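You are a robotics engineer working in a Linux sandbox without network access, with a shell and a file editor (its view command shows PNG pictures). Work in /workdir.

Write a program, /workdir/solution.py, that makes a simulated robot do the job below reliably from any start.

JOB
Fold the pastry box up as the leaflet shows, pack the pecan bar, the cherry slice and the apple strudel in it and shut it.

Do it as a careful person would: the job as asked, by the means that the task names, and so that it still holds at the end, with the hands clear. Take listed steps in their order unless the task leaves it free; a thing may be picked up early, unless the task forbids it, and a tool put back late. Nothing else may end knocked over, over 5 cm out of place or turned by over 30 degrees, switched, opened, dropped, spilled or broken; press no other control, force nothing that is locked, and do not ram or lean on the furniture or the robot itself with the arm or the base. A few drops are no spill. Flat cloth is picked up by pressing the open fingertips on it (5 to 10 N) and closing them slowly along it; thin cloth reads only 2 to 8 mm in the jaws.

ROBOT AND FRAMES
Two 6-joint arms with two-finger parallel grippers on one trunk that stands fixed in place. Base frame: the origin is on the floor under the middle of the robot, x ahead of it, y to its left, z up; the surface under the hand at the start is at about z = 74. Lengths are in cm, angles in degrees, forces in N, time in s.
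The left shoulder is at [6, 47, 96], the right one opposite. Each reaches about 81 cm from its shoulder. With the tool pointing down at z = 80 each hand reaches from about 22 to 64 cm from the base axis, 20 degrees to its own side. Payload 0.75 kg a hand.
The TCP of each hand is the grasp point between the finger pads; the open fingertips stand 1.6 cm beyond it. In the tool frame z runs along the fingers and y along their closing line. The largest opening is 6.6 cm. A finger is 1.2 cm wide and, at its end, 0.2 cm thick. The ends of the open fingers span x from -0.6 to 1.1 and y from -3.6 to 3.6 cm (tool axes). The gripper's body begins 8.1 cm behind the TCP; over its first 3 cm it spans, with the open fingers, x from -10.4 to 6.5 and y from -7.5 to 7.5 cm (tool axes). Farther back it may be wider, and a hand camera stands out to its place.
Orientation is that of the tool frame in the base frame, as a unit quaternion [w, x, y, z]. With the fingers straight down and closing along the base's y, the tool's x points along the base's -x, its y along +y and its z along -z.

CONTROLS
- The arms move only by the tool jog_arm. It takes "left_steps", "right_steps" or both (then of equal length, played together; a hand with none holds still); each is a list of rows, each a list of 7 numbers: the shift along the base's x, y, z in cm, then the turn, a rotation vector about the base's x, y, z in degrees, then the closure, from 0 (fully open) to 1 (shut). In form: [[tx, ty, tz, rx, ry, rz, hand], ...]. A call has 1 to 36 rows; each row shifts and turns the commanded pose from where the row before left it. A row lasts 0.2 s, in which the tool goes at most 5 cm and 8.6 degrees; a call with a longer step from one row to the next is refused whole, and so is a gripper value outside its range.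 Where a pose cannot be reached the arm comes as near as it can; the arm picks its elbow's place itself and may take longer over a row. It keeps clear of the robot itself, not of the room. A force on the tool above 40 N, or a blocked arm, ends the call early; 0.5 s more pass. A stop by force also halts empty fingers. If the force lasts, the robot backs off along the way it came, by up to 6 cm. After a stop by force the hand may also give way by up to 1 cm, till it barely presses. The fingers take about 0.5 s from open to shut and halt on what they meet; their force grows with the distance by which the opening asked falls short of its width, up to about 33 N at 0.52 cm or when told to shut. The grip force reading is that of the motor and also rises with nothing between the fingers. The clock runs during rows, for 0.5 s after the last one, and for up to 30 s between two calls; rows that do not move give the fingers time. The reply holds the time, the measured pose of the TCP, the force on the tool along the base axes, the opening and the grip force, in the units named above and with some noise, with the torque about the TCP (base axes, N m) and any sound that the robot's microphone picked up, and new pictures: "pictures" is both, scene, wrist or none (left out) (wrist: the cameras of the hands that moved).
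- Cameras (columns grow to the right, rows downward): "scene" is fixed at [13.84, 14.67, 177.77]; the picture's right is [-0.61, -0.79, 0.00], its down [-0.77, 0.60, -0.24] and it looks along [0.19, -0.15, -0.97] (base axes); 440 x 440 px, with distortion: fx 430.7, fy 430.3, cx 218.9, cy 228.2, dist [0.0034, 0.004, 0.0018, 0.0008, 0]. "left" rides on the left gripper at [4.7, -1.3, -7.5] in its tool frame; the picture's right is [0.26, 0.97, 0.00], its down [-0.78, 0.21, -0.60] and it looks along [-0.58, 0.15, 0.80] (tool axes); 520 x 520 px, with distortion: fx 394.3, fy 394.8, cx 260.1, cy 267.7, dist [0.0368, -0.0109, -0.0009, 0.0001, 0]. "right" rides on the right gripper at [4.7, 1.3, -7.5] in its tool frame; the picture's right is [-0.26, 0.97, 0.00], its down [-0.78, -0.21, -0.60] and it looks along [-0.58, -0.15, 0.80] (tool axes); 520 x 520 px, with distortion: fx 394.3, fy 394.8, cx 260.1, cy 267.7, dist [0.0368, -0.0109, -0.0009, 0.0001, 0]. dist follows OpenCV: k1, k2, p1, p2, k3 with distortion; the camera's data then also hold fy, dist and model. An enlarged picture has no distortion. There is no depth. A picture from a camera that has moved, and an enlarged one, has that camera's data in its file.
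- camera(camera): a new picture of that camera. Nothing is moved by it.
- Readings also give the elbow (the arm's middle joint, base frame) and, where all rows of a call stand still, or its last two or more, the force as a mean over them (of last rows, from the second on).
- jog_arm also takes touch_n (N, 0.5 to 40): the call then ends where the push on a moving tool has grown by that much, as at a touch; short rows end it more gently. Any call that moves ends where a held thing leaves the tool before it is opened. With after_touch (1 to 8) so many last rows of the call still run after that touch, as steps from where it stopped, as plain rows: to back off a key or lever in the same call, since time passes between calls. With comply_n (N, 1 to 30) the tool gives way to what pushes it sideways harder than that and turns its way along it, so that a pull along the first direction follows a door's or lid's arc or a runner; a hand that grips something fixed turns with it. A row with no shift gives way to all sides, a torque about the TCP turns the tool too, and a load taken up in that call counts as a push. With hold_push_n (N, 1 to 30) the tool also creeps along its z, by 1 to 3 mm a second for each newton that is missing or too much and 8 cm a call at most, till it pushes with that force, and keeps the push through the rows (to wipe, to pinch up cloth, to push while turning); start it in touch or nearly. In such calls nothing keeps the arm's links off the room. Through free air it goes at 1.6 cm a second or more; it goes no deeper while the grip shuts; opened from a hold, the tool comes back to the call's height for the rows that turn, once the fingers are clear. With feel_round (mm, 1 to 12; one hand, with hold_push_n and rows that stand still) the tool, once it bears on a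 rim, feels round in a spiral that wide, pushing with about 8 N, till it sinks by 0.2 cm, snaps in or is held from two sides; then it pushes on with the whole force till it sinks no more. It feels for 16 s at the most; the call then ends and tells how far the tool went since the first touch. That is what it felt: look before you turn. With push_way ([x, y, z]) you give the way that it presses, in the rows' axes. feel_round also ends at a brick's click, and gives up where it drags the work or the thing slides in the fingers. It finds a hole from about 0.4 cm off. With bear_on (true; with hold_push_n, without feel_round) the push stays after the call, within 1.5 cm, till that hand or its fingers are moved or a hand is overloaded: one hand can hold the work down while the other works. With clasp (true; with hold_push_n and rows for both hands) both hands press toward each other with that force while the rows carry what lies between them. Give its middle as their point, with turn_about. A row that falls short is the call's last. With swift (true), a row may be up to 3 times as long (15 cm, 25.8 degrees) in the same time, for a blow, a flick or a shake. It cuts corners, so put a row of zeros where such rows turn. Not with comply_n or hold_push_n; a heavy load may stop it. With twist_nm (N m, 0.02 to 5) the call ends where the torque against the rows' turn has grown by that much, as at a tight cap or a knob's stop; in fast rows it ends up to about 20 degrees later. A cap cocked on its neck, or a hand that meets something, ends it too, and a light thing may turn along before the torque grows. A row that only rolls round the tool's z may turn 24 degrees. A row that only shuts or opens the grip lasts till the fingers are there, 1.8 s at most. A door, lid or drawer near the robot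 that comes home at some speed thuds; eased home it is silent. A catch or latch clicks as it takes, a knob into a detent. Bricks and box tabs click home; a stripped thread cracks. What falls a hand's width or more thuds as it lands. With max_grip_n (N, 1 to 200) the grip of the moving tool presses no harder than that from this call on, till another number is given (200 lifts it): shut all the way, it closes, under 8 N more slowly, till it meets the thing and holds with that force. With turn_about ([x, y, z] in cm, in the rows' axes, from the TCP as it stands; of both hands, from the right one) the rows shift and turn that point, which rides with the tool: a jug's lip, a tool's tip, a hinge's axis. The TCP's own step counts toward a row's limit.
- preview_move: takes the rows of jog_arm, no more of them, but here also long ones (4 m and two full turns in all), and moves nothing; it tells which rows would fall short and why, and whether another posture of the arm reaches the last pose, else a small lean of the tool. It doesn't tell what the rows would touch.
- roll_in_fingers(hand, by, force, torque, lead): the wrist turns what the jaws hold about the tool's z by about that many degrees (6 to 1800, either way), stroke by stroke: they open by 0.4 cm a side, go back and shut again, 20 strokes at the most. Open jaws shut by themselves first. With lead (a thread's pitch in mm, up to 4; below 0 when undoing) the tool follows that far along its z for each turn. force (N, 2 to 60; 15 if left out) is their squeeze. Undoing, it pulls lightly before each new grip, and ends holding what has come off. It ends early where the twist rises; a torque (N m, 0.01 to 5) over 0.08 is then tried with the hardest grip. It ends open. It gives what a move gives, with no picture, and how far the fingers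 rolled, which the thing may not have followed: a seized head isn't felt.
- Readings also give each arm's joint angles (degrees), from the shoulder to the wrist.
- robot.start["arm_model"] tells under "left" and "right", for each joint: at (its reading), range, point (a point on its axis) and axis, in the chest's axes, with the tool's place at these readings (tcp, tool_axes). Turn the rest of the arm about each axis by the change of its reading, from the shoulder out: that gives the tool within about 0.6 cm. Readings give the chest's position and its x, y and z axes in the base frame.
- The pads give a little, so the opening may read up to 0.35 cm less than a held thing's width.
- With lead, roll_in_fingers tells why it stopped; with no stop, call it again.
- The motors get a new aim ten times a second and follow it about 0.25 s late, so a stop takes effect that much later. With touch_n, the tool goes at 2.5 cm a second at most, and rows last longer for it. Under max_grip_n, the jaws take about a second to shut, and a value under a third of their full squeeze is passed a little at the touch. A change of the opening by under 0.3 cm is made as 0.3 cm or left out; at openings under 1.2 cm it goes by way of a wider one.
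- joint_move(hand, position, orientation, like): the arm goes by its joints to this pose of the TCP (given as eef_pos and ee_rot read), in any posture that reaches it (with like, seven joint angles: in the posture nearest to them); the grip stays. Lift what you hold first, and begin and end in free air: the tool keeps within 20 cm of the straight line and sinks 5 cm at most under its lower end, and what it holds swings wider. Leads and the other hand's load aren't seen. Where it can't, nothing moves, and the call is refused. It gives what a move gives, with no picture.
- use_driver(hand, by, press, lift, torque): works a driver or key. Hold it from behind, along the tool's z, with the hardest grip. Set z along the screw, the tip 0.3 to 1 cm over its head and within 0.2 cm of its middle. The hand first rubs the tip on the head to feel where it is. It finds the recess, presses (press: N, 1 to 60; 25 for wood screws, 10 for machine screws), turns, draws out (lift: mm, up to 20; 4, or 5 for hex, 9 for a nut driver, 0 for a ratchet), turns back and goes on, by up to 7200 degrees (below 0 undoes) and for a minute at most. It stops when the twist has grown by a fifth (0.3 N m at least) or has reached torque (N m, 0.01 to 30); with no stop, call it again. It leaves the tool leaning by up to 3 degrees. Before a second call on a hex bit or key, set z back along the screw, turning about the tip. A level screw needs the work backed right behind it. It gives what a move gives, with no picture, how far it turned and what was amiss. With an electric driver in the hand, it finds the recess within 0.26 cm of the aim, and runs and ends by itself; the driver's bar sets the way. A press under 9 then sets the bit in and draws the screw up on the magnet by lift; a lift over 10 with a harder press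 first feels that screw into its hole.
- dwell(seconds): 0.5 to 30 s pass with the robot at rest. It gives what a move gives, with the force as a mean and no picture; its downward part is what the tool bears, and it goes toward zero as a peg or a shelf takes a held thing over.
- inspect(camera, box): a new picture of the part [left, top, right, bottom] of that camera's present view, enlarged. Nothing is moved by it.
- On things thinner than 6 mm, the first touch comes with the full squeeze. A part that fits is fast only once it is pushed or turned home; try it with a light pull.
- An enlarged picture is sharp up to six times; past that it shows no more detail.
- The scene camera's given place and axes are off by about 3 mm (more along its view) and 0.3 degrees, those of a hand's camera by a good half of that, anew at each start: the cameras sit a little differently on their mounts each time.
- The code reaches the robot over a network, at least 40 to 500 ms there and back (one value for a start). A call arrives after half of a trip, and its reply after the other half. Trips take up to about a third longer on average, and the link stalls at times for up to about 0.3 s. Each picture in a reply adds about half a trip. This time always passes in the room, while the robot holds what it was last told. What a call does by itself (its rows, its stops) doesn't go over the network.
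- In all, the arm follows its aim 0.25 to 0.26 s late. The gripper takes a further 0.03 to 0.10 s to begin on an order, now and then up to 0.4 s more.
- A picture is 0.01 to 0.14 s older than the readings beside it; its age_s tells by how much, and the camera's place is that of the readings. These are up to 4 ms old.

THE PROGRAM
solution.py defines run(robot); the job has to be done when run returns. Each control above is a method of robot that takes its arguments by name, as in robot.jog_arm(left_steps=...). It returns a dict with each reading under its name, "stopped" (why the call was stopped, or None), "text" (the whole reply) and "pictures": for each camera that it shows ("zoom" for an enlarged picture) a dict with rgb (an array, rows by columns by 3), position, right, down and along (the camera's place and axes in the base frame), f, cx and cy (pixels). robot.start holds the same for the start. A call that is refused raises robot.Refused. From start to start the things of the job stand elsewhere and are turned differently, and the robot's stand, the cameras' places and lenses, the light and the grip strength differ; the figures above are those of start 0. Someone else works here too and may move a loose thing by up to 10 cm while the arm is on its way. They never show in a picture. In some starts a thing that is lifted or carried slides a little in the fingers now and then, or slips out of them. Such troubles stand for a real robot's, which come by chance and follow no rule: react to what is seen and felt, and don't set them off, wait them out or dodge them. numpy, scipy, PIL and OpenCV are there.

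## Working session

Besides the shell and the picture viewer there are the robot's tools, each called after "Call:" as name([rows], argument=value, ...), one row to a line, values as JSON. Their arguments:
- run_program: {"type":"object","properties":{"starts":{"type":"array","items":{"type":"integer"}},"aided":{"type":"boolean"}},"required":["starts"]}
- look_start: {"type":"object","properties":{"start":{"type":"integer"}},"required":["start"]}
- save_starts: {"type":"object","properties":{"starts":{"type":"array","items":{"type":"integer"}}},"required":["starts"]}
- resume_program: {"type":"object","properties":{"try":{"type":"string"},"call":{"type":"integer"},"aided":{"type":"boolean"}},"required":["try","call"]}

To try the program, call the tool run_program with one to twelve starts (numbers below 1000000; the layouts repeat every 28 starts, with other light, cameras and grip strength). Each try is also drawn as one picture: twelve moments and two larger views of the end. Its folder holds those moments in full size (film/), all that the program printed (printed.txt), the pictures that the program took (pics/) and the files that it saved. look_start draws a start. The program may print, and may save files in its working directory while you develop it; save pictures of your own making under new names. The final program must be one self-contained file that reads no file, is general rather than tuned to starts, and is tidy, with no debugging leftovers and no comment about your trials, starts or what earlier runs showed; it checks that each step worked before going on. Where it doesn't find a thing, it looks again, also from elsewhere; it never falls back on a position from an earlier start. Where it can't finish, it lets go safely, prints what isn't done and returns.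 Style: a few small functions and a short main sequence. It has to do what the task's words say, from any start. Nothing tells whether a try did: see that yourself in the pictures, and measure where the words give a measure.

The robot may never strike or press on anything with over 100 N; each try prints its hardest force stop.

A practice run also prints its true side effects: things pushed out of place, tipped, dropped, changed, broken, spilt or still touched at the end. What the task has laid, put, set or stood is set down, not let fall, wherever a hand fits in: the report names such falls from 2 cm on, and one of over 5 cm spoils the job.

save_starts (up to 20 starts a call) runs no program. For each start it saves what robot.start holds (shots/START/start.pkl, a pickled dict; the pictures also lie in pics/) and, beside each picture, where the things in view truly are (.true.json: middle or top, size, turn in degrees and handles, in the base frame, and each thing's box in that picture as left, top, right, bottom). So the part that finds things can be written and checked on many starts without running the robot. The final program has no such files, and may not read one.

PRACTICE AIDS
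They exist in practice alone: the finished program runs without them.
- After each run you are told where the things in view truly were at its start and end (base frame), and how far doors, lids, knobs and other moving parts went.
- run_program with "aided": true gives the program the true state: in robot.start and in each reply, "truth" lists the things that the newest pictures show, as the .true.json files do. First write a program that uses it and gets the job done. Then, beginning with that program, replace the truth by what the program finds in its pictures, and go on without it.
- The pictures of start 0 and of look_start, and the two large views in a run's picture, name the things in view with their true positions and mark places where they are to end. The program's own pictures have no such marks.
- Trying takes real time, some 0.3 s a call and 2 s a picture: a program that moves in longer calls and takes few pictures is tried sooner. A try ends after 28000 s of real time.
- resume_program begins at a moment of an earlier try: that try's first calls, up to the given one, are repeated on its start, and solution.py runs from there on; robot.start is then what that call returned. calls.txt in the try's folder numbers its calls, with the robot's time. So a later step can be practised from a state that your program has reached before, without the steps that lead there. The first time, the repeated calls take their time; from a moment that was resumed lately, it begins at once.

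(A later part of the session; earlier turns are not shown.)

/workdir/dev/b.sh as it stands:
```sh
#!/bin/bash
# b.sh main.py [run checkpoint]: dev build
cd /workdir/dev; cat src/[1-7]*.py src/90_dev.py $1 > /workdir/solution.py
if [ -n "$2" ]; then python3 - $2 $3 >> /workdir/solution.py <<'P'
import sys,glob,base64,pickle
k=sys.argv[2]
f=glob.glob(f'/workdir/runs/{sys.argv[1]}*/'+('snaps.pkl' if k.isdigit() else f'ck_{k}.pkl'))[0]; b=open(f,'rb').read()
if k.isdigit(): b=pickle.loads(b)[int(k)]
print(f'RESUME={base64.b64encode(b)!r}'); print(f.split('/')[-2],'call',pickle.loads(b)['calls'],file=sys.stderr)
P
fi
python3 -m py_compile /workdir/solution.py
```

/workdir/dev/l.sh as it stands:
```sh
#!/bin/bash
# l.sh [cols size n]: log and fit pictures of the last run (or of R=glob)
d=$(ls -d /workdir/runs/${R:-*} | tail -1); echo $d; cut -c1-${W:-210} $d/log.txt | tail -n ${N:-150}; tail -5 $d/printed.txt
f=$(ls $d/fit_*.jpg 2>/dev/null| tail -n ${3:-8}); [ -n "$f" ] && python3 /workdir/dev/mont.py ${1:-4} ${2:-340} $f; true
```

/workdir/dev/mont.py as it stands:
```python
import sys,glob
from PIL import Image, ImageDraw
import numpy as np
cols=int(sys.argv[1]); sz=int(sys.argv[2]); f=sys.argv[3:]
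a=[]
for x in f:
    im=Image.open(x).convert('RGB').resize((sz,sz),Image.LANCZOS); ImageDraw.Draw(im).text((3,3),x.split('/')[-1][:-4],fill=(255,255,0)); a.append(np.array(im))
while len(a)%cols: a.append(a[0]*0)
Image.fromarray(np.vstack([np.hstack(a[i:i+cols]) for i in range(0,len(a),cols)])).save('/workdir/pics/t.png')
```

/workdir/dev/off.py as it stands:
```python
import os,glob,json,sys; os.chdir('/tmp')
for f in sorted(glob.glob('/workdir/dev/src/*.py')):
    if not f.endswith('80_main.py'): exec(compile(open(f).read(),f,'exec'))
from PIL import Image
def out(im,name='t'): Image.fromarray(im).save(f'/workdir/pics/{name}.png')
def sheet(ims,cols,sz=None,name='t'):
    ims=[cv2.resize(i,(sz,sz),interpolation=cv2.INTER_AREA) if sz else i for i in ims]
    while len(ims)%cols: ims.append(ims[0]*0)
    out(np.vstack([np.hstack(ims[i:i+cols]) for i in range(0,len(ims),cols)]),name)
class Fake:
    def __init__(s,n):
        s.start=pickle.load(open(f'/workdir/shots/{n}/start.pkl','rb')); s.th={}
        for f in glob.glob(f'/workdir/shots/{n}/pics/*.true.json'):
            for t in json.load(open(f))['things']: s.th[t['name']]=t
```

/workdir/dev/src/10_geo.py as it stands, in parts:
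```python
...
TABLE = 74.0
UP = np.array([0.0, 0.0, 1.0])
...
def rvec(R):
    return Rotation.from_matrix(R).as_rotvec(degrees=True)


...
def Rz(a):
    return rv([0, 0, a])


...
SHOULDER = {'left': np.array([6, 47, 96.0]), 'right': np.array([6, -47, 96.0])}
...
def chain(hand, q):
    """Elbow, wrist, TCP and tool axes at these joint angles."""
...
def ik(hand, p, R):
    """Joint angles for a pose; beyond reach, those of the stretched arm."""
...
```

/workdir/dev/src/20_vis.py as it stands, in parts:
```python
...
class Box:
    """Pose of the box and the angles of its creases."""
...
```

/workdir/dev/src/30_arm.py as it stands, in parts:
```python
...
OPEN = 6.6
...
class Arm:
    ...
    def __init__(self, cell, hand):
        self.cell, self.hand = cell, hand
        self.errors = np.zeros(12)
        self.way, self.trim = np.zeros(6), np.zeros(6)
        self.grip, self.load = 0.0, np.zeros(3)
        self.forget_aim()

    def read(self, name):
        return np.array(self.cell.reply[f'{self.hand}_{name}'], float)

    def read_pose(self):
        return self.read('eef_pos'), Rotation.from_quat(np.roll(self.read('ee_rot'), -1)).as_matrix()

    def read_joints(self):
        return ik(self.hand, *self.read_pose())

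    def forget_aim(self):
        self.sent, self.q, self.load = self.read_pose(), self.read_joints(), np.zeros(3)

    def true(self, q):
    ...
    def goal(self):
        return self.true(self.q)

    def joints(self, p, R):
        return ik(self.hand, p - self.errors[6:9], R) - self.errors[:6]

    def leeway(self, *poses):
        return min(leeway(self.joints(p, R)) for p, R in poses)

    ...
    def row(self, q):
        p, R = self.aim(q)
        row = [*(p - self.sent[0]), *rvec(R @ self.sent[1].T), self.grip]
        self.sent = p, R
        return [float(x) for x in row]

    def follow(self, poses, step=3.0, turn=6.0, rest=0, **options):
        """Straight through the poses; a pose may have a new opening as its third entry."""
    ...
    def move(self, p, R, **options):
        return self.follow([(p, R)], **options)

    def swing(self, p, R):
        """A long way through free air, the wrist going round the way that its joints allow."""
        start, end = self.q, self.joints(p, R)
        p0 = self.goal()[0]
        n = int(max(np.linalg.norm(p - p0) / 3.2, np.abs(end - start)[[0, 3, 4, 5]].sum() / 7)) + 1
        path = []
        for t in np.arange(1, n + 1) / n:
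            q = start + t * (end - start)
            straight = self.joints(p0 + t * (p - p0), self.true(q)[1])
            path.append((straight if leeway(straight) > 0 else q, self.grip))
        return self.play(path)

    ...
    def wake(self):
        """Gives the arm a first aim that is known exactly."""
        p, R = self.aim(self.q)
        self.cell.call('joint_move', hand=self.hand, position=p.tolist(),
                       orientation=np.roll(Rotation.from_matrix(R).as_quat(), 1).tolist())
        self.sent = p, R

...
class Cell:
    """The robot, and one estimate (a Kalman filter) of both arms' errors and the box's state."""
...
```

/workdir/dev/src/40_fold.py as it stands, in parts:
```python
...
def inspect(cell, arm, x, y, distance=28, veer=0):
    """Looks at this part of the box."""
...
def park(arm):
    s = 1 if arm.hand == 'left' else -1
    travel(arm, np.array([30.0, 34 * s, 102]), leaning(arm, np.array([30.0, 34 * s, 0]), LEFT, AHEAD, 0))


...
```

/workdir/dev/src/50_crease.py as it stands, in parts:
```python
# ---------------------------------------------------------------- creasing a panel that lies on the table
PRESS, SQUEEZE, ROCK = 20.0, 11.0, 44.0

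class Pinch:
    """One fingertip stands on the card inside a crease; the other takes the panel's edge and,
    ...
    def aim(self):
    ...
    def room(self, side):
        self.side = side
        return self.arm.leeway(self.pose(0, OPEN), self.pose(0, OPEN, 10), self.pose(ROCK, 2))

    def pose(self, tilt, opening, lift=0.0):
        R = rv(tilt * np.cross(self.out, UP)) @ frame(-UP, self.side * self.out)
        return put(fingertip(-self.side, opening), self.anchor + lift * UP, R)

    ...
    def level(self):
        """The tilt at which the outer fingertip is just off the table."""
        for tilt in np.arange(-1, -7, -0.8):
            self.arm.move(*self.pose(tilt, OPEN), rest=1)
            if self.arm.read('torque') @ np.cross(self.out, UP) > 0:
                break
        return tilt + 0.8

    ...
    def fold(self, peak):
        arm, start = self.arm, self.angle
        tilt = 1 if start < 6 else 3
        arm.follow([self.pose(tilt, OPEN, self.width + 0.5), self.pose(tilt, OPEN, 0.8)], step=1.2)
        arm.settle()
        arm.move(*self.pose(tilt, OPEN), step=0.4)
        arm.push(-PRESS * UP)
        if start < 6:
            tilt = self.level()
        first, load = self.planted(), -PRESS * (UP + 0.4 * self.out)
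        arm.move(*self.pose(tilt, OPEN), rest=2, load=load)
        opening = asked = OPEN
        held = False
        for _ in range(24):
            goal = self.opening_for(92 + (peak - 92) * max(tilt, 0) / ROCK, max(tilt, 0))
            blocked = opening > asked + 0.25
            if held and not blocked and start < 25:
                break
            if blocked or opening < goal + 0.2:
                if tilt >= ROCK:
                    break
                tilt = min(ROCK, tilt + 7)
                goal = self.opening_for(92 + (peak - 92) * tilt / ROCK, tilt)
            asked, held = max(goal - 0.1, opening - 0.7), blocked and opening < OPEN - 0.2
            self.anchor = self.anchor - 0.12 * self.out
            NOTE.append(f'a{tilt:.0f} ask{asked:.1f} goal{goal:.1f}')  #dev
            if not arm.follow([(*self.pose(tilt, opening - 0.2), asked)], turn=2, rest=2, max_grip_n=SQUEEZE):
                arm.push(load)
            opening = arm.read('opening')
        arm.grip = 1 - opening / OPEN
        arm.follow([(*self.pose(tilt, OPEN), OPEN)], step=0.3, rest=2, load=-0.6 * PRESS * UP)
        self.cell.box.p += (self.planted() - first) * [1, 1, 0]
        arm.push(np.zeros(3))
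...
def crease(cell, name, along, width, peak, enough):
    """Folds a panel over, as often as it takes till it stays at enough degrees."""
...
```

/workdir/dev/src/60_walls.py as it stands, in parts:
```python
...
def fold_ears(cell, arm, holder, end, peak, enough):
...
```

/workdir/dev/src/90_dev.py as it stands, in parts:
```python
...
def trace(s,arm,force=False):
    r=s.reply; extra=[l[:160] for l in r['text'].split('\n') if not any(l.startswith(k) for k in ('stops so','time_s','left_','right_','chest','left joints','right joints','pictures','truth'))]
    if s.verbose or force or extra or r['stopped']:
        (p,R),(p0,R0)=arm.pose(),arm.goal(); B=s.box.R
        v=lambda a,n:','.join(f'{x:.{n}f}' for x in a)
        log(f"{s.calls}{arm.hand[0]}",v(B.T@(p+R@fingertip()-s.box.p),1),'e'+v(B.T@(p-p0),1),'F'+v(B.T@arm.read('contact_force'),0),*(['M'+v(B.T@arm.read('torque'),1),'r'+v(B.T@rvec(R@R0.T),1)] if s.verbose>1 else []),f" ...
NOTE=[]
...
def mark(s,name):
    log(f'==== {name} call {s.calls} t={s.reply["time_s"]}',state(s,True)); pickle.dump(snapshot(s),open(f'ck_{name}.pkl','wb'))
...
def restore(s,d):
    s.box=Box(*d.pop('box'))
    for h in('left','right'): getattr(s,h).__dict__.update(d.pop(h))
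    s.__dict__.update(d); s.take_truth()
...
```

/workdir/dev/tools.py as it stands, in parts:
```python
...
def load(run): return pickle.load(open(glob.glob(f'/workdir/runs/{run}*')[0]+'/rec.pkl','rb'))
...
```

```bash
cd /workdir/dev; cat > t.py <<'E'
exec(open('/workdir/dev/off.py').read())
cell=Cell(Fake(15))
for name,along,w in (('right',3,4.5),('right',-3,4.5),('right wing',22,3.7),('left wing',22,3.7)):
  for x in (35,37,40,43):
    cell.box=Box([x,13,TABLE],np.eye(3))
    s=Pinch(cell,name,along,w)
    for side in (1,-1):
        s.side=side
        qs=[cell.left.joints(*s.pose(t,OPEN if t<20 else 3)) for t in (0,26,33,44)]
        print(name,along,x,side,[round(leeway(q)) for q in qs],qs[2].round(0),qs[3].round(0))
E
python3 t.py
```

```text
right 3 35 1 [25, 26, 25, 31] [ 51.  35. 108. -61.  29.  14.] [ 55.  37. 112. -87.  35.  42.]
right 3 35 -1 [26, 1, 10, 30] [  50.   34.  109.  -63.   28. -165.] [  54.   36.  114.  -89.   34. -137.]
right 3 37 1 [22, 26, 25, 30] [ 49.  37. 104. -59.  29.   9.] [ 53.  38. 109. -86.  34.  39.]
right 3 37 -1 [23, 6, 5, 29] [  48.   36.  106.  -60.   28. -170.] [  52.   37.  111.  -88.   33. -140.]
right 3 40 1 [18, 28, 25, 28] [ 46.  39.  99. -54.  29.   2.] [ 50.  40. 105. -84.  32.  33.]
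right 3 40 -1 [19, 13, -2, 28] [  45.   38.  101.  -56.   28. -177.] [  49.   39.  106.  -86.   32. -145.]
right 3 43 1 [12, 27, 25, 27] [ 43.  42.  93. -50.  29.  -6.] [ 46.  42.  99. -81.  31.  27.]
right 3 43 -1 [13, 19, 0, 24] [ 43.  41.  95. -51.  28. 175.] [  46.   41.  101.  -83.   30. -151.]
right -3 35 1 [18, 29, 29, 28] [ 56.  41.  95. -51.  36.   6.] [ 60.  42.  99. -74.  39.  30.]
right -3 35 -1 [19, 4, 2, 27] [  55.   40.   97.  -52.   35. -173.] [  59.   41.  101.  -75.   38. -148.]
right -3 37 1 [15, 27, 27, 27] [ 54.  43.  91. -49.  36.   2.] [ 58.  43.  96. -73.  38.  27.]
right -3 37 -1 [16, 8, -2, 24] [  53.   42.   93.  -50.   35. -177.] [  57.   42.   98.  -74.   37. -151.]
right -3 40 1 [9, 24, 25, 25] [ 51.  45.  86. -46.  36.  -4.] [ 54.  45.  92. -71.  37.  22.]
right -3 40 -1 [10, 14, -2, 18] [ 50.  44.  88. -47.  35. 177.] [  54.   45.   94.  -73.   36. -157.]
right -3 43 1 [-2, 21, 22, 22] [ 48.  48.  80. -43.  37. -10.] [ 51.  48.  86. -68.  36.  16.]
right -3 43 -1 [2, 19, 5, 12] [ 48.  47.  82. -44.  36. 170.] [  51.   47.   88.  -70.   35. -163.]
right wing 22 35 1 [36, 7, 14, 31] [  27.   22.  138. -125.   18.   59.] [  31.   26.  143. -142.   35.   80.]
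right wing 22 35 -1 [36, 6, 14, 31] [  26.   22.  139. -128.   18. -118.] [  29.   26.  144. -144.   36.  -98.]
right wing 22 37 1 [37, 6, 12, 29] [  26.   24.  134. -121.   16.   54.] [  29.   27.  140. -142.   33.   78.]
right wing 22 37 -1 [37, 2, 12, 29] [  24.   23.  135. -125.   16. -124.] [  27.   27.  141. -145.   33. -101.]
right wing 22 40 1 [33, 7, 9, 25] [  23.   26.  128. -113.   13.   43.] [  26.   28.  134. -142.   29.   75.]
right wing 22 40 -1 [34, 6, 9, 25] [  22.   26.  129. -117.   13. -134.] [  24.   28.  135. -144.   29. -104.]
right wing 22 43 1 [29, 9, 8, 22] [  21.   29.  122. -100.   12.   28.] [  23.   30.  129. -140.   26.   71.]
right wing 22 43 -1 [30, 8, 7, 22] [  20.   28.  123. -104.   11. -149.] [  22.   30.  129. -143.   26. -108.]
left wing 22 35 1 [17, 44, 40, 33] [ 19.  30. 118.  11.  63. 101.] [ 17.  37. 110.  12.  76.  99.]
left wing 22 35 -1 [17, 44, 39, 32] [ 20.  31. 118.  12.  64. -78.] [ 18.  38. 109.  13.  76. -80.]
left wing 22 37 1 [19, 42, 38, 31] [ 18.  32. 114.  11.  66. 101.] [ 16.  39. 105.  12.  78. 100.]
left wing 22 37 -1 [19, 42, 37, 30] [ 19.  33. 113.  11.  66. -78.] [ 17.  40. 104.  12.  79. -80.]
left wing 22 40 1 [22, 39, 35, 27] [ 17.  35. 107.   9.  70. 101.] [ 15.  43.  97.  11.  83. 100.]
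left wing 22 40 -1 [22, 39, 34, 27] [ 18.  36. 106.  10.  70. -79.] [ 16.  43.  97.  11.  83. -79.]
left wing 22 43 1 [25, 35, 31, 24] [ 15.  39.  99.   9.  74. 101.] [ 14.  46.  89.  10.  88. 100.]
left wing 22 43 -1 [25, 35, 31, 23] [ 16.  39.  98.   9.  74. -79.] [ 15.  47.  88.  11.  88. -79.]
```

```bash
cd /workdir/dev; python3 - <<'E'
p='src/50_crease.py'; s=open(p).read()
s=s.replace("PRESS, SQUEEZE, ROCK = 20.0, 11.0, 44.0","PRESS, SQUEEZE, ROCK = 24.0, 16.0, 44.0")
s=s.replace("self.arm.leeway(self.pose(0, OPEN), self.pose(0, OPEN, 10), self.pose(ROCK, 2))","self.arm.leeway(self.pose(0, OPEN, 10), *[self.pose(tilt, 4) for tilt in np.linspace(0, ROCK, 9)])")
s=s.replace("self.anchor - 0.12 * self.out","self.anchor - 0.06 * self.out")
open(p,'w').write(s)
E
cat > m1.py <<'E'
def main(cell):
    L,Rr=cell.left,cell.right
    cell.verbose=0
    crease(cell,'right',3,4.5,134,70); cell.mark('right')
    crease(cell,'inner',0,5.0,100,16); cell.mark('inner')
    park(L)
    inspect(cell,Rr,0,-5,34); inspect(cell,Rr,0,-8,24,30); cell.mark('calibrated')
    cell.verbose=1
    fold_ears(cell,L,Rr,'back',150,66); cell.mark('back ears')
E
./b.sh m1.py 034 carried
```

```text
034_start15 call 92
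```

Call:
resume_program(try="034_start15", call=92, aided=true)

```text
start 15: the program ran to its end; ended at 407 s after 154 calls; force stops 0; side effects: bake box left side is still touched; picture: runs/038_start15/film.png
truly, at the start (base frame, cm): pastry box middle [40.1, 19.1, 74.1], turned 15.0 degrees; pecan bar middle [47.5, -34.0, 75.6], turned 115.0 degrees; pastry box inside top [40.1, 19.3, 74.3], turned 15.0 degrees; cherry slice middle [44.4, -27.3, 75.5], turned 115.0 degrees; apple strudel middle [41.2, -20.6, 75.8], turned 113.0 degrees; pastry box front wall middle [42.9, 8.3, 74.1], turned to -0.0 degrees (shut 90.0, open 0.0); pastry box left side middle [29.8, 16.4, 74.1], turned to 0.0 degrees (shut 90.0, open 0.0); pastry box wall top middle [43.6, 5.8, 74.1], turned to -0.0 degrees (shut 90.0, open 0.0); pastry box left front ear middle [32.7, 5.4, 74.1], turned to -0.0 degrees (shut 90.0, open 0.0); pastry box inner wall middle [44.2, 3.3, 74.1], turned to -0.0 degrees (shut 90.0, open 0.0); pastry box right side middle [50.4, 21.8, 74.1], turned to 0.0 degrees (shut 90.0, open 0.0); pastry box back wall middle [37.3, 29.9, 74.1], turned to -0.0 degrees (shut 90.0, open 0.0); pastry box right front ear middle [53.3, 10.7, 74.1], turned to -0.0 degrees (shut 90.0, open 0.0); pastry box left back ear middle [27.0, 27.2, 74.1], turned to 0.0 degrees (shut 90.0, open 0.0); pastry box right back ear middle [47.6, 32.5, 74.1], turned to 0.0 degrees (shut 90.0, open 0.0); pastry box lid middle [34.6, 40.2, 74.1], turned to 0.0 degrees (shut 90.0, open 0.0)
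truly, at the end (base frame, cm): pastry box middle [26.7, 10.9, 74.2], turned 0.0 degrees; pecan bar middle [47.5, -34.0, 75.6], turned 115.0 degrees; pastry box inside top [26.7, 11.1, 74.3], turned 0.0 degrees; cherry slice middle [44.4, -27.3, 75.5], turned 115.0 degrees; apple strudel middle [41.2, -20.6, 75.8], turned 113.0 degrees; pastry box right side middle [37.4, 10.9, 74.2], turned to 0.2 degrees (shut 90.0, open 0.0); pastry box right back ear middle [37.4, 22.1, 74.2], turned to 0.5 degrees (shut 90.0, open 0.0); pastry box back wall middle [26.7, 22.1, 74.2], turned to -0.0 degrees (shut 90.0, open 0.0); pastry box right front ear middle [37.4, -0.5, 74.2], turned to 0.1 degrees (shut 90.0, open 0.0); pastry box front wall middle [26.7, -0.2, 74.2], turned to 0.0 degrees (shut 90.0, open 0.0); pastry box left side middle [17.9, 10.9, 76.4], turned to 79.9 degrees (shut 90.0, open 0.0); pastry box wall top middle [26.7, -2.8, 74.2], turned to -0.0 degrees (shut 90.0, open 0.0); pastry box left back ear middle [18.0, 22.1, 76.4], turned to 0.4 degrees (shut 90.0, open 0.0); pastry box right lid wing middle [36.4, 33.1, 74.2], turned to 0.1 degrees (shut 90.0, open 0.0); pastry box inner wall middle [26.7, -5.4, 74.2], turned to -0.0 degrees (shut 90.0, open 0.0); pastry box lid middle [26.7, 32.8, 74.1], turned to 0.0 degrees (shut 90.0, open 0.0)
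truly, parts that move: pastry box front wall turns from 90 (shut) to 0 (open) degrees: -0 at the start, -0 to 0.2 on the way, 0 at the end; pastry box left side turns from 90 (shut) to 0 (open) degrees: 0 at the start, 0 to 121 on the way, 79.9 at the end; pastry box wall top turns from 90 (shut) to 0 (open) degrees: -0 at the start, -0 to -0 on the way, -0 at the end; pastry box left front ear turns from 90 (shut) to 0 (open) degrees: -0 at the start, -1.1 to -0 on the way, -1 at the end; pastry box inner wall turns from 90 (shut) to 0 (open) degrees: -0 at the start, -0 to -0 on the way, -0 at the end; pastry box right side turns from 90 (shut) to 0 (open) degrees: 0 at the start, 0 to 12.8 on the way, 0.2 at the end; pastry box back wall turns from 90 (shut) to 0 (open) degrees: -0 at the start, -0.1 to -0 on the way, -0 at the end; pastry box right front ear turns from 90 (shut) to 0 (open) degrees: -0 at the start, -0 to 0.3 on the way, 0.1 at the end
```

```bash
cd /workdir/dev; ./l.sh 4 340 8
```

```text
/workdir/runs/038_start15
 95   look7 q=0.77 121 [121, 118, 118, 118] step [-0.1 -0.  -0.   0.1 -0.1  0. ] err [1.3 0.6 1.1] 
   look FAILED 0.16 [-2, 10, 10, 11]
127   look9 q=0.79 245 [22, 243, 240, 237] step [ 0.  -0.1  0.4 -0.3 -0.4  0.1] err [1.2 0.6 1.4] right=1±2(-0)
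130   look10 q=0.75 110 [109, 110, 110, 110] step [ 0.1 -0.   0.1  0.1 -0.1 -0. ] err [1.3 0.5 1.4] right=1±2(-0)
150   look11 q=0.76 99 [-6, 98, 99, 98] step [ 0.1  0.   1.1 -1.4  0.7 -0. ] err [1.3 0.4 0.6] right=1±3(0)
169   look12 q=0.77 103 [-1, 103, 102, 103] step [ 0.   0.   0.7 -1.3  0.1 -0. ] err [1.3 0.5 1.3] left=75±0(77) right=2±3(0)
183   look13 q=0.74 111 [62, 111, 111, 111] step [ 0.1 -0.  -0.2  0.4 -0.1 -0. ] err [1.3 0.3 1.1] left=75±0(80) right=1±3(0)
197   look14 q=0.75 114 [8, 114, 113, 113] step [ 0.1 -0.  -0.   0.7 -0.  -0. ] err [1.3 0.3 1. ] left=75±0(80) right=0±3(0)
212   look15 q=0.75 114 [64, 114, 114, 114] step [ 0.1 -0.   0.   0.4 -0.1 -0. ] err [1.3 0.3 1. ] left=75±0(80) right=0±3(0)
228   look16 q=0.75 114 [10, 114, 114, 114] step [ 0.1 -0.   0.   0.9 -0.  -0. ] err [1.3 0.3 1.1] left=75±0(80) right=0±3(0)
246   look17 q=0.74 113 [4, 113, 113, 113] step [ 0.1 -0.  -0.   1.1 -0.  -0. ] err [1.3 0.4 1. ] left=75±0(80) right=1±3(0)
Traceback (most recent call last):
  File "solution.py", line 1042, in run
    try: main(cell)
         ~~~~^^^^^^
  File "solution.py", line 1049, in main
    crease(cell,'right',3,4.5,134,70); cell.mark('right')
    ~~~~~~^^^^^^^^^^^^^^^^^^^^^^^^^^^
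  File "solution.py", line 908, in crease
    raise Trouble(f'the {name} panel does not stay up')
<run_path>.Trouble: the right panel does not stay up

==== end call 246 t 406.9 left=79.9 @26.7,10.9,0
```

```bash
cd /workdir/dev; cat > rep.py <<'E'
import sys,glob,pickle
exec(open('/workdir/dev/off.py').read())
d=glob.glob(f'/workdir/runs/{sys.argv[1]}*')[0]; hand=sys.argv[2]; a,b=int(sys.argv[3]),int(sys.argv[4])
S=pickle.load(open(d+'/snaps.pkl','rb')); RP=pickle.load(open(d+'/replies.pkl','rb'))
cell=Cell(Fake(15))
def log(*a): print(*a)
for k in range(a,b+1):
    cell.reply={**RP[k],'text':''}; restore(cell,pickle.loads(S[k])); cell.verbose=int(sys.argv[5]) if len(sys.argv)>5 else 2
    arm=getattr(cell,hand); R=cell.box.R.T@arm.pose()[1]
    NOTE.append('z'+','.join(f'{x:.1f}' for x in np.degrees(np.arcsin(R[:2,2]))))
    trace(cell,arm)
E
python3 rep.py 038 left 95 112
```

```text
95l 10.6,2.7,12.2 e0.5,-0.3,0.9 F1,-1,2 M0.2,0.2,-0.0 r0.6,0.7,-0.2 w6.59/0 z-0.7,0.6 left=75.0 @39.1,11.7,-2  
96l 10.5,2.7,2.0 e0.5,-0.3,0.8 F0,0,2 M0.1,0.2,0.0 r0.7,1.0,-0.2 w6.59/0 z0.1,0.7   
97l 10.2,3.0,1.2 e0.2,-0.1,0.1 F14,-9,-5 M0.2,0.2,-0.1 r0.6,1.0,0.2 w6.59/0 z0.0,0.6   
98l 10.4,2.7,2.2 e0.4,-0.3,1.0 F12,-8,-4 M0.1,0.2,0.0 r0.1,0.2,0.0 w6.59/0 z0.8,0.1   
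99l 10.4,2.7,2.2 e0.4,-0.3,1.1 F10,-7,-4 M0.0,0.1,0.1 r0.1,0.1,-0.1 w6.59/0 z0.9,0.1   
100l 10.6,2.6,2.0 e0.5,-0.4,1.6 F-0,-0,3 M0.1,0.2,0.0 r-0.0,-0.2,-0.3 w6.59/0 z1.2,-0.0   
101l 9.9,3.1,0.4 e-0.1,0.1,0.0 F-5,4,15 M-0.2,0.3,-0.0 r1.0,1.1,-0.3 w6.56/0 z-0.1,1.0   
102l 9.9,3.1,0.3 e-0.1,0.1,0.0 F-6,5,13 M-0.1,0.1,-0.0 r0.8,1.1,-0.1 w6.59/0 z-2.1,0.8   
103l 10.0,3.1,0.3 e-0.1,0.1,0.1 F-10,6,13 M-0.1,-0.8,0.0 r1.2,0.9,-0.1 w6.56/0 z-2.7,1.2   
104l 9.8,3.1,0.3 e-0.2,0.1,0.0 F10,-1,9 M-0.0,-0.2,0.0 r1.1,1.2,0.1 w6.59/0 z-2.2,1.1   
105l 9.4,3.0,0.3 e-0.5,-0.0,0.0 F13,-4,10 M0.1,0.5,0.0 r1.3,1.4,-0.3 w5.98/3 z-2.4,1.3  @38.5,11.7,-2  
106l 8.9,2.9,0.3 e-0.6,-0.2,0.0 F13,-4,9 M0.1,0.4,-0.1 r1.2,1.3,-0.5 w5.34/3 z-2.3,1.2  @37.7,11.6,-3  
107l 8.5,2.8,0.3 e-0.6,-0.2,0.1 F13,-4,8 M0.2,0.4,-0.1 r1.3,1.3,-0.8 w4.77/4 z-2.3,1.3  @37.1,11.6,-3  
108l 8.1,2.7,0.3 e-0.7,-0.4,0.0 F12,-5,10 M0.2,0.3,-0.1 r1.3,1.7,-0.4 w4.19/5 z-2.7,1.3  @36.3,11.5,-2  
109l 7.6,2.6,0.3 e-0.8,-0.4,0.1 F10,-3,8 M-0.0,0.1,0.0 r0.9,1.8,-0.4 w3.71/6 z-2.8,0.9  @35.7,11.3,-2  
110l 7.4,2.6,0.3 e-0.7,-0.4,0.0 F13,-5,8 M0.1,0.1,0.0 r0.9,1.7,-0.7 w3.14/3 z-2.7,0.9  @35.1,11.3,-2  
111l 6.9,2.6,0.3 e-0.8,-0.4,0.0 F13,-5,9 M0.2,0.2,-0.1 r0.9,1.7,-0.8 w2.56/5 z-2.7,0.9  @34.4,11.3,-2  
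112l 6.7,2.6,0.3 e-0.7,-0.4,0.1 F12,-6,8 M0.2,0.2,-0.1 r0.8,1.6,-0.7 w2.05/6 z-2.6,0.8  @33.9,11.3,-2  
```

```bash
cd /workdir/dev; cat > rep2.py <<'E'
import sys,glob,pickle
exec(open('/workdir/dev/off.py').read())
d=glob.glob(f'/workdir/runs/{sys.argv[1]}*')[0]; hand=sys.argv[2]; a,b=int(sys.argv[3]),int(sys.argv[4])
S=pickle.load(open(d+'/snaps.pkl','rb')); RP=pickle.load(open(d+'/replies.pkl','rb'))
cell=Cell(Fake(15)); last=None
for k in range(a,b+1):
    cell.reply={**RP[k],'text':''}; restore(cell,pickle.loads(S[k]))
    arm=getattr(cell,hand); q=arm.read_joints(); s=ik(hand,*arm.sent)
    elbow,_,tcp,_=chain(hand,q); sag=np.zeros(6); sag[1:3] = -0.023 * np.hypot(*(tcp - SHOULDER[hand])[:2]), -0.012 * np.hypot(*(tcp - elbow)[:2])
    print(k,'dq',(q-last).round(1) if last is not None else '','aim-sag-q',(s-sag-q).round(2),'miss',(arm.q-q).round(2),'trim',arm.trim.round(1)); last=q
E
python3 rep2.py 038 left 93 101; python3 rep2.py 034 left 80 92 | cut -c1-200
```

```text
93 dq  aim-sag-q [ 0.05 -1.84  6.09  0.13 -5.53  0.15] miss [ 0.04 -2.57  6.47  0.02 -5.03  0.15] trim [ 0.1  0.   0.   0.2 -0.3  0.1]
94 dq [ 0.   0.1  1.8 -0.1 -2.2 -0.1] aim-sag-q [ 0.03 -1.42  6.14  0.2  -4.99  0.23] miss [ 0.02 -2.16  5.75  0.08 -4.49  0.23] trim [ 0.1  0.   0.   0.2 -0.3  0.1]
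95 dq [0. 0. 0. 0. 0. 0.] aim-sag-q [ 0.03 -1.42  6.14  0.2  -4.99  0.23] miss [ 0.02 -2.16  5.75  0.08 -4.49  0.23] trim [ 0.1  0.   0.   0.2 -0.3  0.1]
96 dq [  0.2   6.9   6.8  -0.4 -14.2   0.4] aim-sag-q [ 0.16 -0.69  4.95 -0.   -4.8   0.57] miss [ 0.07 -1.42  4.56 -0.03 -4.3   0.27] trim [ 0.1  0.   0.   0.2 -0.3  0.1]
97 dq [-0.  -0.2  1.9  0.  -1.8  0.4] aim-sag-q [ 0.27 -2.44  4.49 -0.05 -4.23  0.46] miss [ 0.07 -1.23  2.61 -0.07 -2.53 -0.12] trim [ 0.1 -0.5  1.5  0.2 -1.5  0.4]
98 dq [ 0.1 -0.9 -0.1  0.   0.1 -0.1] aim-sag-q [ 0.26 -2.48  4.64 -0.14 -4.36  0.25] miss [-0.01 -0.32  2.76 -0.09 -2.66  0.03] trim [ 0.2 -1.5  1.5  0.1 -1.5  0.4]
99 dq [ 0.1 -0.1  0.1 -0.1 -0.2  0. ] aim-sag-q [ 0.21 -2.38  4.5  -0.13 -4.19  0.25] miss [-0.06 -0.21  2.61  0.01 -2.49  0.02] trim [ 0.2 -1.5  1.5  0.  -1.5  0.4]
100 dq [ 0.   0.4 -0.2 -0.1 -0.4 -0.2] aim-sag-q [ 0.2  -0.54  4.71 -0.05 -4.64  0.48] miss [-0.07  0.27  2.82  0.09 -2.94  0.25] trim [ 0.2 -1.5  1.5  0.  -1.5  0.4]
101 dq [ 0.   1.1  1.1 -0.1 -0.5  0.1] aim-sag-q [ 0.2   0.82  4.84 -0.08 -4.12  0.4 ] miss [-0.07 -0.82  1.77  0.21 -2.4   0.17] trim [ 0.2 -1.5  1.5  0.  -1.5  0.4]
80 dq  aim-sag-q [-0.02 -0.3   0.43  0.55 -0.02  0.14] miss [-0.19  0.32  0.8   0.52  0.08 -0.15] trim [ 0.1  0.   0.   0.2 -0.3  0.1]
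81 dq [  -3.4   -1.1    1.5    1.1    1.4 -183.4] aim-sag-q [ 0.2  -1.31  2.96 -0.51 -3.13  0.86] miss [ 0.2  -0.68  2.57 -0.55 -2.63  0.86] trim [ 0.1  0.   0.   0.2 -0.3  0.1]
82 dq [-0.1  1.4  1.  -0.2 -2.2 -0.1] aim-sag-q [ 0.28  0.13  3.   -0.32 -3.48  0.97] miss [ 0.27 -0.6   2.61 -0.36 -2.98  0.97] trim [ 0.1  0.   0.   0.2 -0.3  0.1]
83 dq [ -0.    8.8   3.9  -0.  -12.9  -0.2] aim-sag-q [ 0.31  0.79  2.31 -0.28 -3.25  1.19] miss [ 0.3   0.06  1.92 -0.32 -2.75  1.19] trim [ 0.1  0.   0.   0.2 -0.3  0.1]
84 dq [-0.1  0.3 -0.1  0.  -0.   0.5] aim-sag-q [ 0.43  0.46  2.38 -0.32 -3.21  0.67] miss [ 0.42 -0.27  1.99 -0.36 -2.7   0.68] trim [ 0.1  0.   0.   0.2 -0.3  0.1]
85 dq [-0.  -0.5 -0.  -0.   1.  -0.2] aim-sag-q [ 0.47 -0.96  2.23 -0.29 -3.19  0.91] miss [ 0.46 -0.33  1.97 -0.33 -3.09  0.91] trim [ 0.1  0.   0.   0.2 -0.3  0.1]
86 dq [11.6  0.1 -0.8 -0.1  0.4 -5.9] aim-sag-q [ 0.66  0.54  1.9  -0.22 -3.29  0.64] miss [ 0.49 -0.19  2.27 -0.26 -3.18  0.64] trim [ 0.1  0.   0.   0.2 -0.3  0.1]
87 dq [ 0.1  0.2 -0.2 -0.1  0.1 -0. ] aim-sag-q [ 0.6   0.38  2.11 -0.07 -3.34  0.64] miss [ 0.43 -0.36  2.48 -0.11 -3.24  0.64] trim [ 0.1  0.   0.   0.2 -0.3  0.1]
88 dq [0. 0. 0. 0. 0. 0.] aim-sag-q [ 0.6   0.38  2.11 -0.07 -3.34  0.64] miss [ 0.43 -0.36  2.48 -0.11 -3.24  0.64] trim [ 0.1  0.   0.   0.2 -0.3  0.1]
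89 dq [ 0.2 -9.8 -4.3 -0.1 13.8 -0.1] aim-sag-q [ 0.37 -1.4   2.21  0.04 -2.77  0.7 ] miss [ 0.2  -0.77  2.58 -0.   -2.67  0.7 ] trim [ 0.1  0.   0.   0.2 -0.3  0.1]
90 dq [-0.1  0.  -0.4  0.3  0.7 -0.1] aim-sag-q [ 0.43 -1.4   2.65 -0.21 -3.42  0.84] miss [ 0.26 -0.77  3.02 -0.25 -3.32  0.84] trim [ 0.1  0.   0.   0.2 -0.3  0.1]
91 dq [ -6.   14.3 -35.5   0.5  35.8  39.4] aim-sag-q [ 0.48 -0.64  2.97 -0.78 -2.67  0.95] miss [ 0.47 -1.38  3.34 -0.82 -2.56  0.66] trim [ 0.1  0.   0.   0.2 -0.3  0.1]
92 dq [0. 0. 0. 0. 0. 0.] aim-sag-q [ 0.48 -0.64  2.97 -0.78 -2.67  0.95] miss [ 0.47 -1.38  3.34 -0.82 -2.56  0.66] trim [ 0.1  0.   0.   0.2 -0.3  0.1]
```

```bash
cd /workdir/dev; cat > m1.py <<'E'
def main(cell):
    L,Rr=cell.left,cell.right
    def show(tag):
        p,R=L.read_pose(); log(tag,(p-L.sent[0]).round(2),rvec(R@L.sent[1].T).round(1),L.read('joint angles'),ik('left',*L.sent).round(1),cell.reply['time_s'])
    show('start'); L.wake(); show('woke')
    p,R=L.goal()
    for a in (-90,-170,-90,0):
        L.move(p,R@Rz(a)); show(a)
    log(cell.reply['text'])
    L.wake(); show('woke')
    s=Pinch(cell,'right',3,4.5)
    L.swing(*s.pose(0,OPEN,11)); show('swing'); log(cell.reply['text'])
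    L.wake(); show('woke')
E
./b.sh m1.py 034 carried
```

```text
034_start15 call 92
```

Call:
resume_program(try="034_start15", call=92)

```text
start 15: the program ran to its end; ended at 192 s after 8 calls; force stops 0; side effects: none; picture: runs/039_start15/film.png
truly, at the start (base frame, cm): pastry box middle [40.1, 19.1, 74.1], turned 15.0 degrees; pecan bar middle [47.5, -34.0, 75.6], turned 115.0 degrees; pastry box inside top [40.1, 19.3, 74.3], turned 15.0 degrees; cherry slice middle [44.4, -27.3, 75.5], turned 115.0 degrees; apple strudel middle [41.2, -20.6, 75.8], turned 113.0 degrees; pastry box front wall middle [42.9, 8.3, 74.1], turned to -0.0 degrees (shut 90.0, open 0.0); pastry box left side middle [29.8, 16.4, 74.1], turned to 0.0 degrees (shut 90.0, open 0.0); pastry box wall top middle [43.6, 5.8, 74.1], turned to -0.0 degrees (shut 90.0, open 0.0); pastry box left front ear middle [32.7, 5.4, 74.1], turned to -0.0 degrees (shut 90.0, open 0.0); pastry box inner wall middle [44.2, 3.3, 74.1], turned to -0.0 degrees (shut 90.0, open 0.0); pastry box right side middle [50.4, 21.8, 74.1], turned to 0.0 degrees (shut 90.0, open 0.0); pastry box back wall middle [37.3, 29.9, 74.1], turned to -0.0 degrees (shut 90.0, open 0.0); pastry box right front ear middle [53.3, 10.7, 74.1], turned to -0.0 degrees (shut 90.0, open 0.0); pastry box left back ear middle [27.0, 27.2, 74.1], turned to 0.0 degrees (shut 90.0, open 0.0); pastry box right back ear middle [47.6, 32.5, 74.1], turned to 0.0 degrees (shut 90.0, open 0.0); pastry box lid middle [34.6, 40.2, 74.1], turned to 0.0 degrees (shut 90.0, open 0.0)
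truly, at the end (base frame, cm): pastry box middle [39.1, 11.7, 74.2], turned -2.0 degrees; pecan bar middle [47.5, -34.0, 75.6], turned 115.0 degrees; pastry box inside top [39.1, 11.9, 74.3], turned -2.0 degrees; cherry slice middle [44.4, -27.3, 75.5], turned 115.0 degrees; apple strudel middle [41.2, -20.6, 75.8], turned 113.0 degrees; pastry box right side middle [49.8, 11.3, 74.2], turned to 0.1 degrees (shut 90.0, open 0.0); pastry box right back ear middle [50.1, 22.4, 74.2], turned to 0.5 degrees (shut 90.0, open 0.0); pastry box back wall middle [39.5, 22.9, 74.2], turned to -0.1 degrees (shut 90.0, open 0.0); pastry box right front ear middle [49.4, -0.1, 74.2], turned to 0.1 degrees (shut 90.0, open 0.0); pastry box front wall middle [38.7, 0.5, 74.2], turned to 0.0 degrees (shut 90.0, open 0.0); pastry box left side middle [30.1, 12.0, 76.3], turned to 75.0 degrees (shut 90.0, open 0.0); box leaflet middle [71.7, 11.9, 87.3], turned -75.0 degrees; pastry box wall top middle [38.6, -2.0, 74.2], turned to -0.0 degrees (shut 90.0, open 0.0); pastry box right lid wing middle [49.6, 33.5, 74.2], turned to 0.1 degrees (shut 90.0, open 0.0); pastry box left back ear middle [30.5, 23.1, 76.3], turned to -1.2 degrees (shut 90.0, open 0.0); pastry box inner wall middle [38.5, -4.6, 74.2], turned to -0.0 degrees (shut 90.0, open 0.0)
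truly, parts that move: pastry box front wall turns from 90 (shut) to 0 (open) degrees: -0 at the start, -0 to -0 on the way, 0 at the end; pastry box left side turns from 90 (shut) to 0 (open) degrees: 0 at the start, 0 to 75 on the way, 75 at the end; pastry box wall top turns from 90 (shut) to 0 (open) degrees: -0 at the start, -0 to -0 on the way, -0 at the end; pastry box left front ear turns from 90 (shut) to 0 (open) degrees: -0 at the start, -1.1 to -0 on the way, -1.1 at the end; pastry box inner wall turns from 90 (shut) to 0 (open) degrees: -0 at the start, -0 to -0 on the way, -0 at the end; pastry box right side turns from 90 (shut) to 0 (open) degrees: 0 at the start, 0 to 0.1 on the way, 0.1 at the end; pastry box back wall turns from 90 (shut) to 0 (open) degrees: -0 at the start, -0.1 to -0 on the way, -0.1 at the end; pastry box right front ear turns from 90 (shut) to 0 (open) degrees: -0 at the start, -0 to 0.1 on the way, 0.1 at the end
```

```bash
cd /workdir/dev; W=300 ./l.sh 4 340 8
```

```text
/workdir/runs/039_start15
start [ 0.23 -0.06  0.12] [ 0.3  1.9 -0.5] [ 44.1  32.7   0.   64.    3.8 101.8  -1. ] [44.5 30.9 66.8  3.  99.1 -0. ] 170.1
woke [-0.01  0.1  -1.16] [1.1 1.4 0.1] [44.3 32.6  0.  66.6  3.2 99.5 -0.2] [44.5 30.9 66.8  3.  99.1 -0. ] 171.3
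-90 [-0.07  0.1  -1.19] [ 1.1  1.4 -0.5] [44.4 32.6  0.  66.8  3.1 99.3 89.4] [44.5 30.9 66.8  3.  99.1 90. ] 175.3
-170 [-0.03  0.1  -1.23] [ 1.1  1.3 -0.5] [ 44.4  32.5   0.   67.    3.   99.  169.4] [ 44.5  30.9  66.8   3.   99.1 170. ] 178.9
-90 [-0.15  0.18 -1.32] [1.4 1.3 0.2] [44.5 32.4  0.  67.3  3.1 99.  89.9] [44.5 30.9 66.8  3.  99.1 89.7] 182.5
0 [-0.14  0.21 -1.23] [1.5 1.3 0.3] [44.5 32.4  0.  67.2  3.  99.3  0. ] [44.5 30.9 66.8  3.  99.1 -0.3] 186.5
time_s: 186.5
left_eef_pos: [36.84, 15.28, 94.27]
left_ee_rot: [-0.161, 0.373, 0.913, 0.038]
left_contact_force: [-3.1, 2.7, -2.1]
left_torque: [-0.1, -0.21, 0.02]
left_opening: 6.59
left_grip_force: 0.0
left_joint angles: [44.5, 32.4, 0.0, 67.2, 3.0, 99.3, 0.0]
left_elbow: [21.0, 32.2, 118.1]
right_eef_pos: [31.22, -16.61, 106.47]
right_ee_rot: [-0.003, -0.002, 1.0, -0.003]
right_contact_force: [0.9, 1.2, 0.8]
right_torque: [-0.01, 0.03, 0.02]
right_opening: 6.59
right_grip_force: 0.1
right_joint angles: [50.3, 7.4, 0.0, 79.9, 0.1, 93.4, 50.1]
right_elbow: [12.21, -39.48, 125.0]
left joints allow a turn about the tool's z of: [170.0, -170.0]
chest position: [0.01, -0.01, 96.01]
chest axes: [[1.0, 0.0, 0.0], [0.0, 1.0, 0.0], [0.0, 0.0, 1.0]]
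woke [-0.14  0.21 -1.21] [1.5 1.3 0.3] [44.5 32.4  0.  67.2  3.  99.3 -0.1] [44.5 30.9 66.8  3.  99.1 -0.3] 187.4
swing [-0.24  0.21 -0.83] [0.8 1.  0. ] [ 35.5  45.5   0.   56.1   3.1  80.8 -53.9] [ 35.5  44.7  55.8   3.2  80.6 -53.9] 190.9
time_s: 190.9
left_eef_pos: [49.49, 14.7, 86.83]
left_ee_rot: [-0.016, 0.699, 0.714, -0.03]
left_contact_force: [-2.9, 1.0, 1.1]
left_torque: [0.05, 0.22, -0.01]
left_opening: 6.59
left_grip_force: 0.0
left_joint angles: [35.5, 45.5, 0.0, 56.1, 3.1, 80.8, -53.9]
left_elbow: [26.8, 32.2, 112.79]
right_eef_pos: [31.22, -16.61, 106.48]
right_ee_rot: [-0.003, -0.002, 1.0, -0.003]
right_contact_force: [-0.4, 0.3, -0.2]
right_torque: [-0.02, 0.0, 0.0]
right_opening: 6.59
right_grip_force: 0.0
right_joint angles: [50.3, 7.4, 0.0, 79.9, 0.1, 93.4, 50.1]
right_elbow: [12.21, -39.48, 125.0]
left joints allow a turn about the tool's z of: [120.0, -230.0]
chest position: [0.01, -0.01, 96.01]
chest axes: [[1.0, 0.0, 0.0], [0.0, 1.0, 0.0], [0.0, 0.0, 1.0]]
woke [-0.21  0.19 -0.85] [0.7 0.9 0. ] [ 35.5  45.5   0.   56.1   3.1  80.7 -53.9] [ 35.5  44.7  55.8   3.2  80.6 -53.9] 191.9
==== end call 100 t 191.9 left=75.0 @39.1,11.7,-2
```

```bash
cd /workdir/dev; sed -n 74,84p ../runs/034*/calls.txt; python3 - <<'E'
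exec(open('/workdir/dev/off.py').read())
for run,ks in (('032',range(70,78)),('034',range(78,84))):
    d=glob.glob(f'/workdir/runs/{run}*')[0]; RP=pickle.load(open(d+'/replies.pkl','rb'))
    for k in ks:
        if k in RP:
            r=RP[k]; print(run,k,np.array(r['left_eef_pos']),(np.array(r['left_eef_pos'])-r['sent']['left'][0]).round(2),r['left_joint angles'],r['stopped'])
E
```

```text
74 134.0 s inspect
75 136.7 s jog_arm
76 138.3 s jog_arm
77 140.8 s jog_arm
78 141.8 s joint_move
79 142.1 s camera
80 143.6 s jog_arm
81 149.8 s jog_arm
82 150.7 s jog_arm
83 153.3 s jog_arm
84 156.5 s jog_arm
032 70 [37.84 19.26 76.69] [-1.22 -1.82  1.19] [33.6, 40.2, 0.0, 90.9, 17.8, 64.0, 131.6] None
032 71 [38.24 19.25 76.87] [-1.33 -1.92  1.23] [31.3, 43.8, 0.0, 85.5, 21.5, 71.6, 128.2] None
032 72 [38.71 19.27 76.96] [-1.39 -2.04  1.25] [29.1, 48.1, 0.0, 79.5, 25.1, 79.6, 125.4] None
032 73 [39.24 19.45 77.09] [-1.42 -2.03  1.42] [26.9, 53.1, 0.0, 72.7, 28.6, 88.2, 124.0] stopped in row 8 (left hand): the held thing left the tool; the commanded pose is now the measured one
032 74 [39.24 19.45 77.09] [0. 0. 0.] [26.9, 53.1, 0.0, 72.7, 28.6, 88.2, 124.0] None
032 75 [38.1  18.94 78.6 ] [ 0.31 -0.26  0.15] [28.1, 48.1, 0.0, 78.5, 28.9, 84.6, 124.7] None
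032 76 [38.07 18.92 78.63] [-0.04  0.18 -0.73] [28.1, 48.1, 0.0, 78.5, 29.1, 84.6, 125.3] None
032 77 [36.14 18.85 87.34] [ 0.2  -0.07 -0.46] [41.8, 19.9, 0.0, 100.0, 2.9, 61.9, 148.7] None
034 78 [36.16 18.9  87.33] [ 0.22 -0.02 -0.47] [41.8, 19.8, 0.0, 100.0, 2.7, 61.9, 148.8] None
034 79 [36.16 18.9  87.33] [ 0.22 -0.02 -0.47] [41.8, 19.8, 0.0, 100.0, 2.7, 61.9, 148.8] None
034 80 [36.17 18.89 88.41] [ 0.03  0.18 -0.85] [41.8, 19.0, 0.0, 99.0, 2.6, 63.9, 149.0] None
034 81 [36.63 21.23 88.55] [ 0.15 -0.18 -0.31] [38.4, 17.9, 0.0, 100.5, 3.6, 65.3, -34.3] None
034 82 [36.66 21.37 87.06] [ 0.31 -0.17  0.68] [38.4, 19.3, 0.0, 101.5, 3.4, 63.1, -34.4] None
034 83 [36.7  21.57 79.09] [ 0.31 -0.12  0.71] [38.3, 28.2, 0.0, 105.4, 3.4, 50.2, -34.7] None
```

```bash
cd /workdir/dev; python3 - <<'E'
p='src/30_arm.py'; s=open(p).read()
s=s.replace("""        self.sent, self.q, self.load = self.read_pose(), self.read_joints(), np.zeros(3)
""","""        \"\"\"After a stop the robot holds the hand where it is, by an aim that can only be guessed.\"\"\"
        self.q, self.load, self.way, self.trim = self.read_joints(), np.zeros(3), np.zeros(6), np.zeros(6)
        self.sent, self.guessed = self.aim(self.q), True
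""")
s=s.replace("""        self.way, self.trim = np.zeros(6), np.zeros(6)
        self.grip, self.load = 0.0, np.zeros(3)
""","""        self.grip = 0.0
""")
s=s.replace("""        \"\"\"Gives the arm a first aim that is known exactly.\"\"\"
        p, R = self.aim(self.q)
""","""        \"\"\"In free air, replaces a guessed aim by a known one.\"\"\"
        if not self.guessed:
            return
        p, R = self.aim(self.q)
""")
s=s.replace("""        self.sent = p, R

    def view""","""        self.sent, self.guessed = (p, R), False

    def view""")
s=s.replace("""        start, end = self.q, self.joints(p, R)
""","""        self.wake()
        start, end = self.q, self.joints(p, R)
""")
open(p,'w').write(s)
p='src/50_crease.py'; s=open(p).read()
s=s.replace("""        for tilt in np.arange(-1, -7, -0.8):
            self.arm.move(*self.pose(tilt, OPEN), rest=1)
            if self.arm.read('torque') @ np.cross(self.out, UP) > 0:
                break
        return tilt + 0.8""","""        axis = np.cross(self.out, UP)
        on_one = self.arm.read('torque') @ axis
        for tilt in np.arange(-0.4, -7, -0.7):
            self.arm.move(*self.pose(tilt, OPEN), rest=1)
            if self.arm.read('torque') @ axis > on_one + 0.8:
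                break
        return tilt + 0.7""")
s=s.replace("""        arm.follow([self.pose(tilt, OPEN, self.width + 0.5)""","""        arm.wake()
        arm.follow([self.pose(tilt, OPEN, self.width + 0.5)""")
s=s.replace("""            if held and not blocked and start < 25:
                break
""","""            if start < 25 and not blocked and (held or opening < 5.2):
                break
""")
open(p,'w').write(s)
E
cat > m1.py <<'E'
def main(cell):
    L,Rr=cell.left,cell.right
    cell.verbose=0; L.guessed=Rr.guessed=True; L.trim*=0
    crease(cell,'right',3,4.5,134,70); cell.mark('right')
    crease(cell,'inner',0,5.0,100,16); cell.mark('inner')
    park(L)
    inspect(cell,Rr,0,-5,34); inspect(cell,Rr,0,-8,24,30); cell.mark('calibrated')
    cell.verbose=1
    fold_ears(cell,L,Rr,'back',150,66); cell.mark('back ears')
E
./b.sh m1.py 034 carried
```

```text
034_start15 call 92
```

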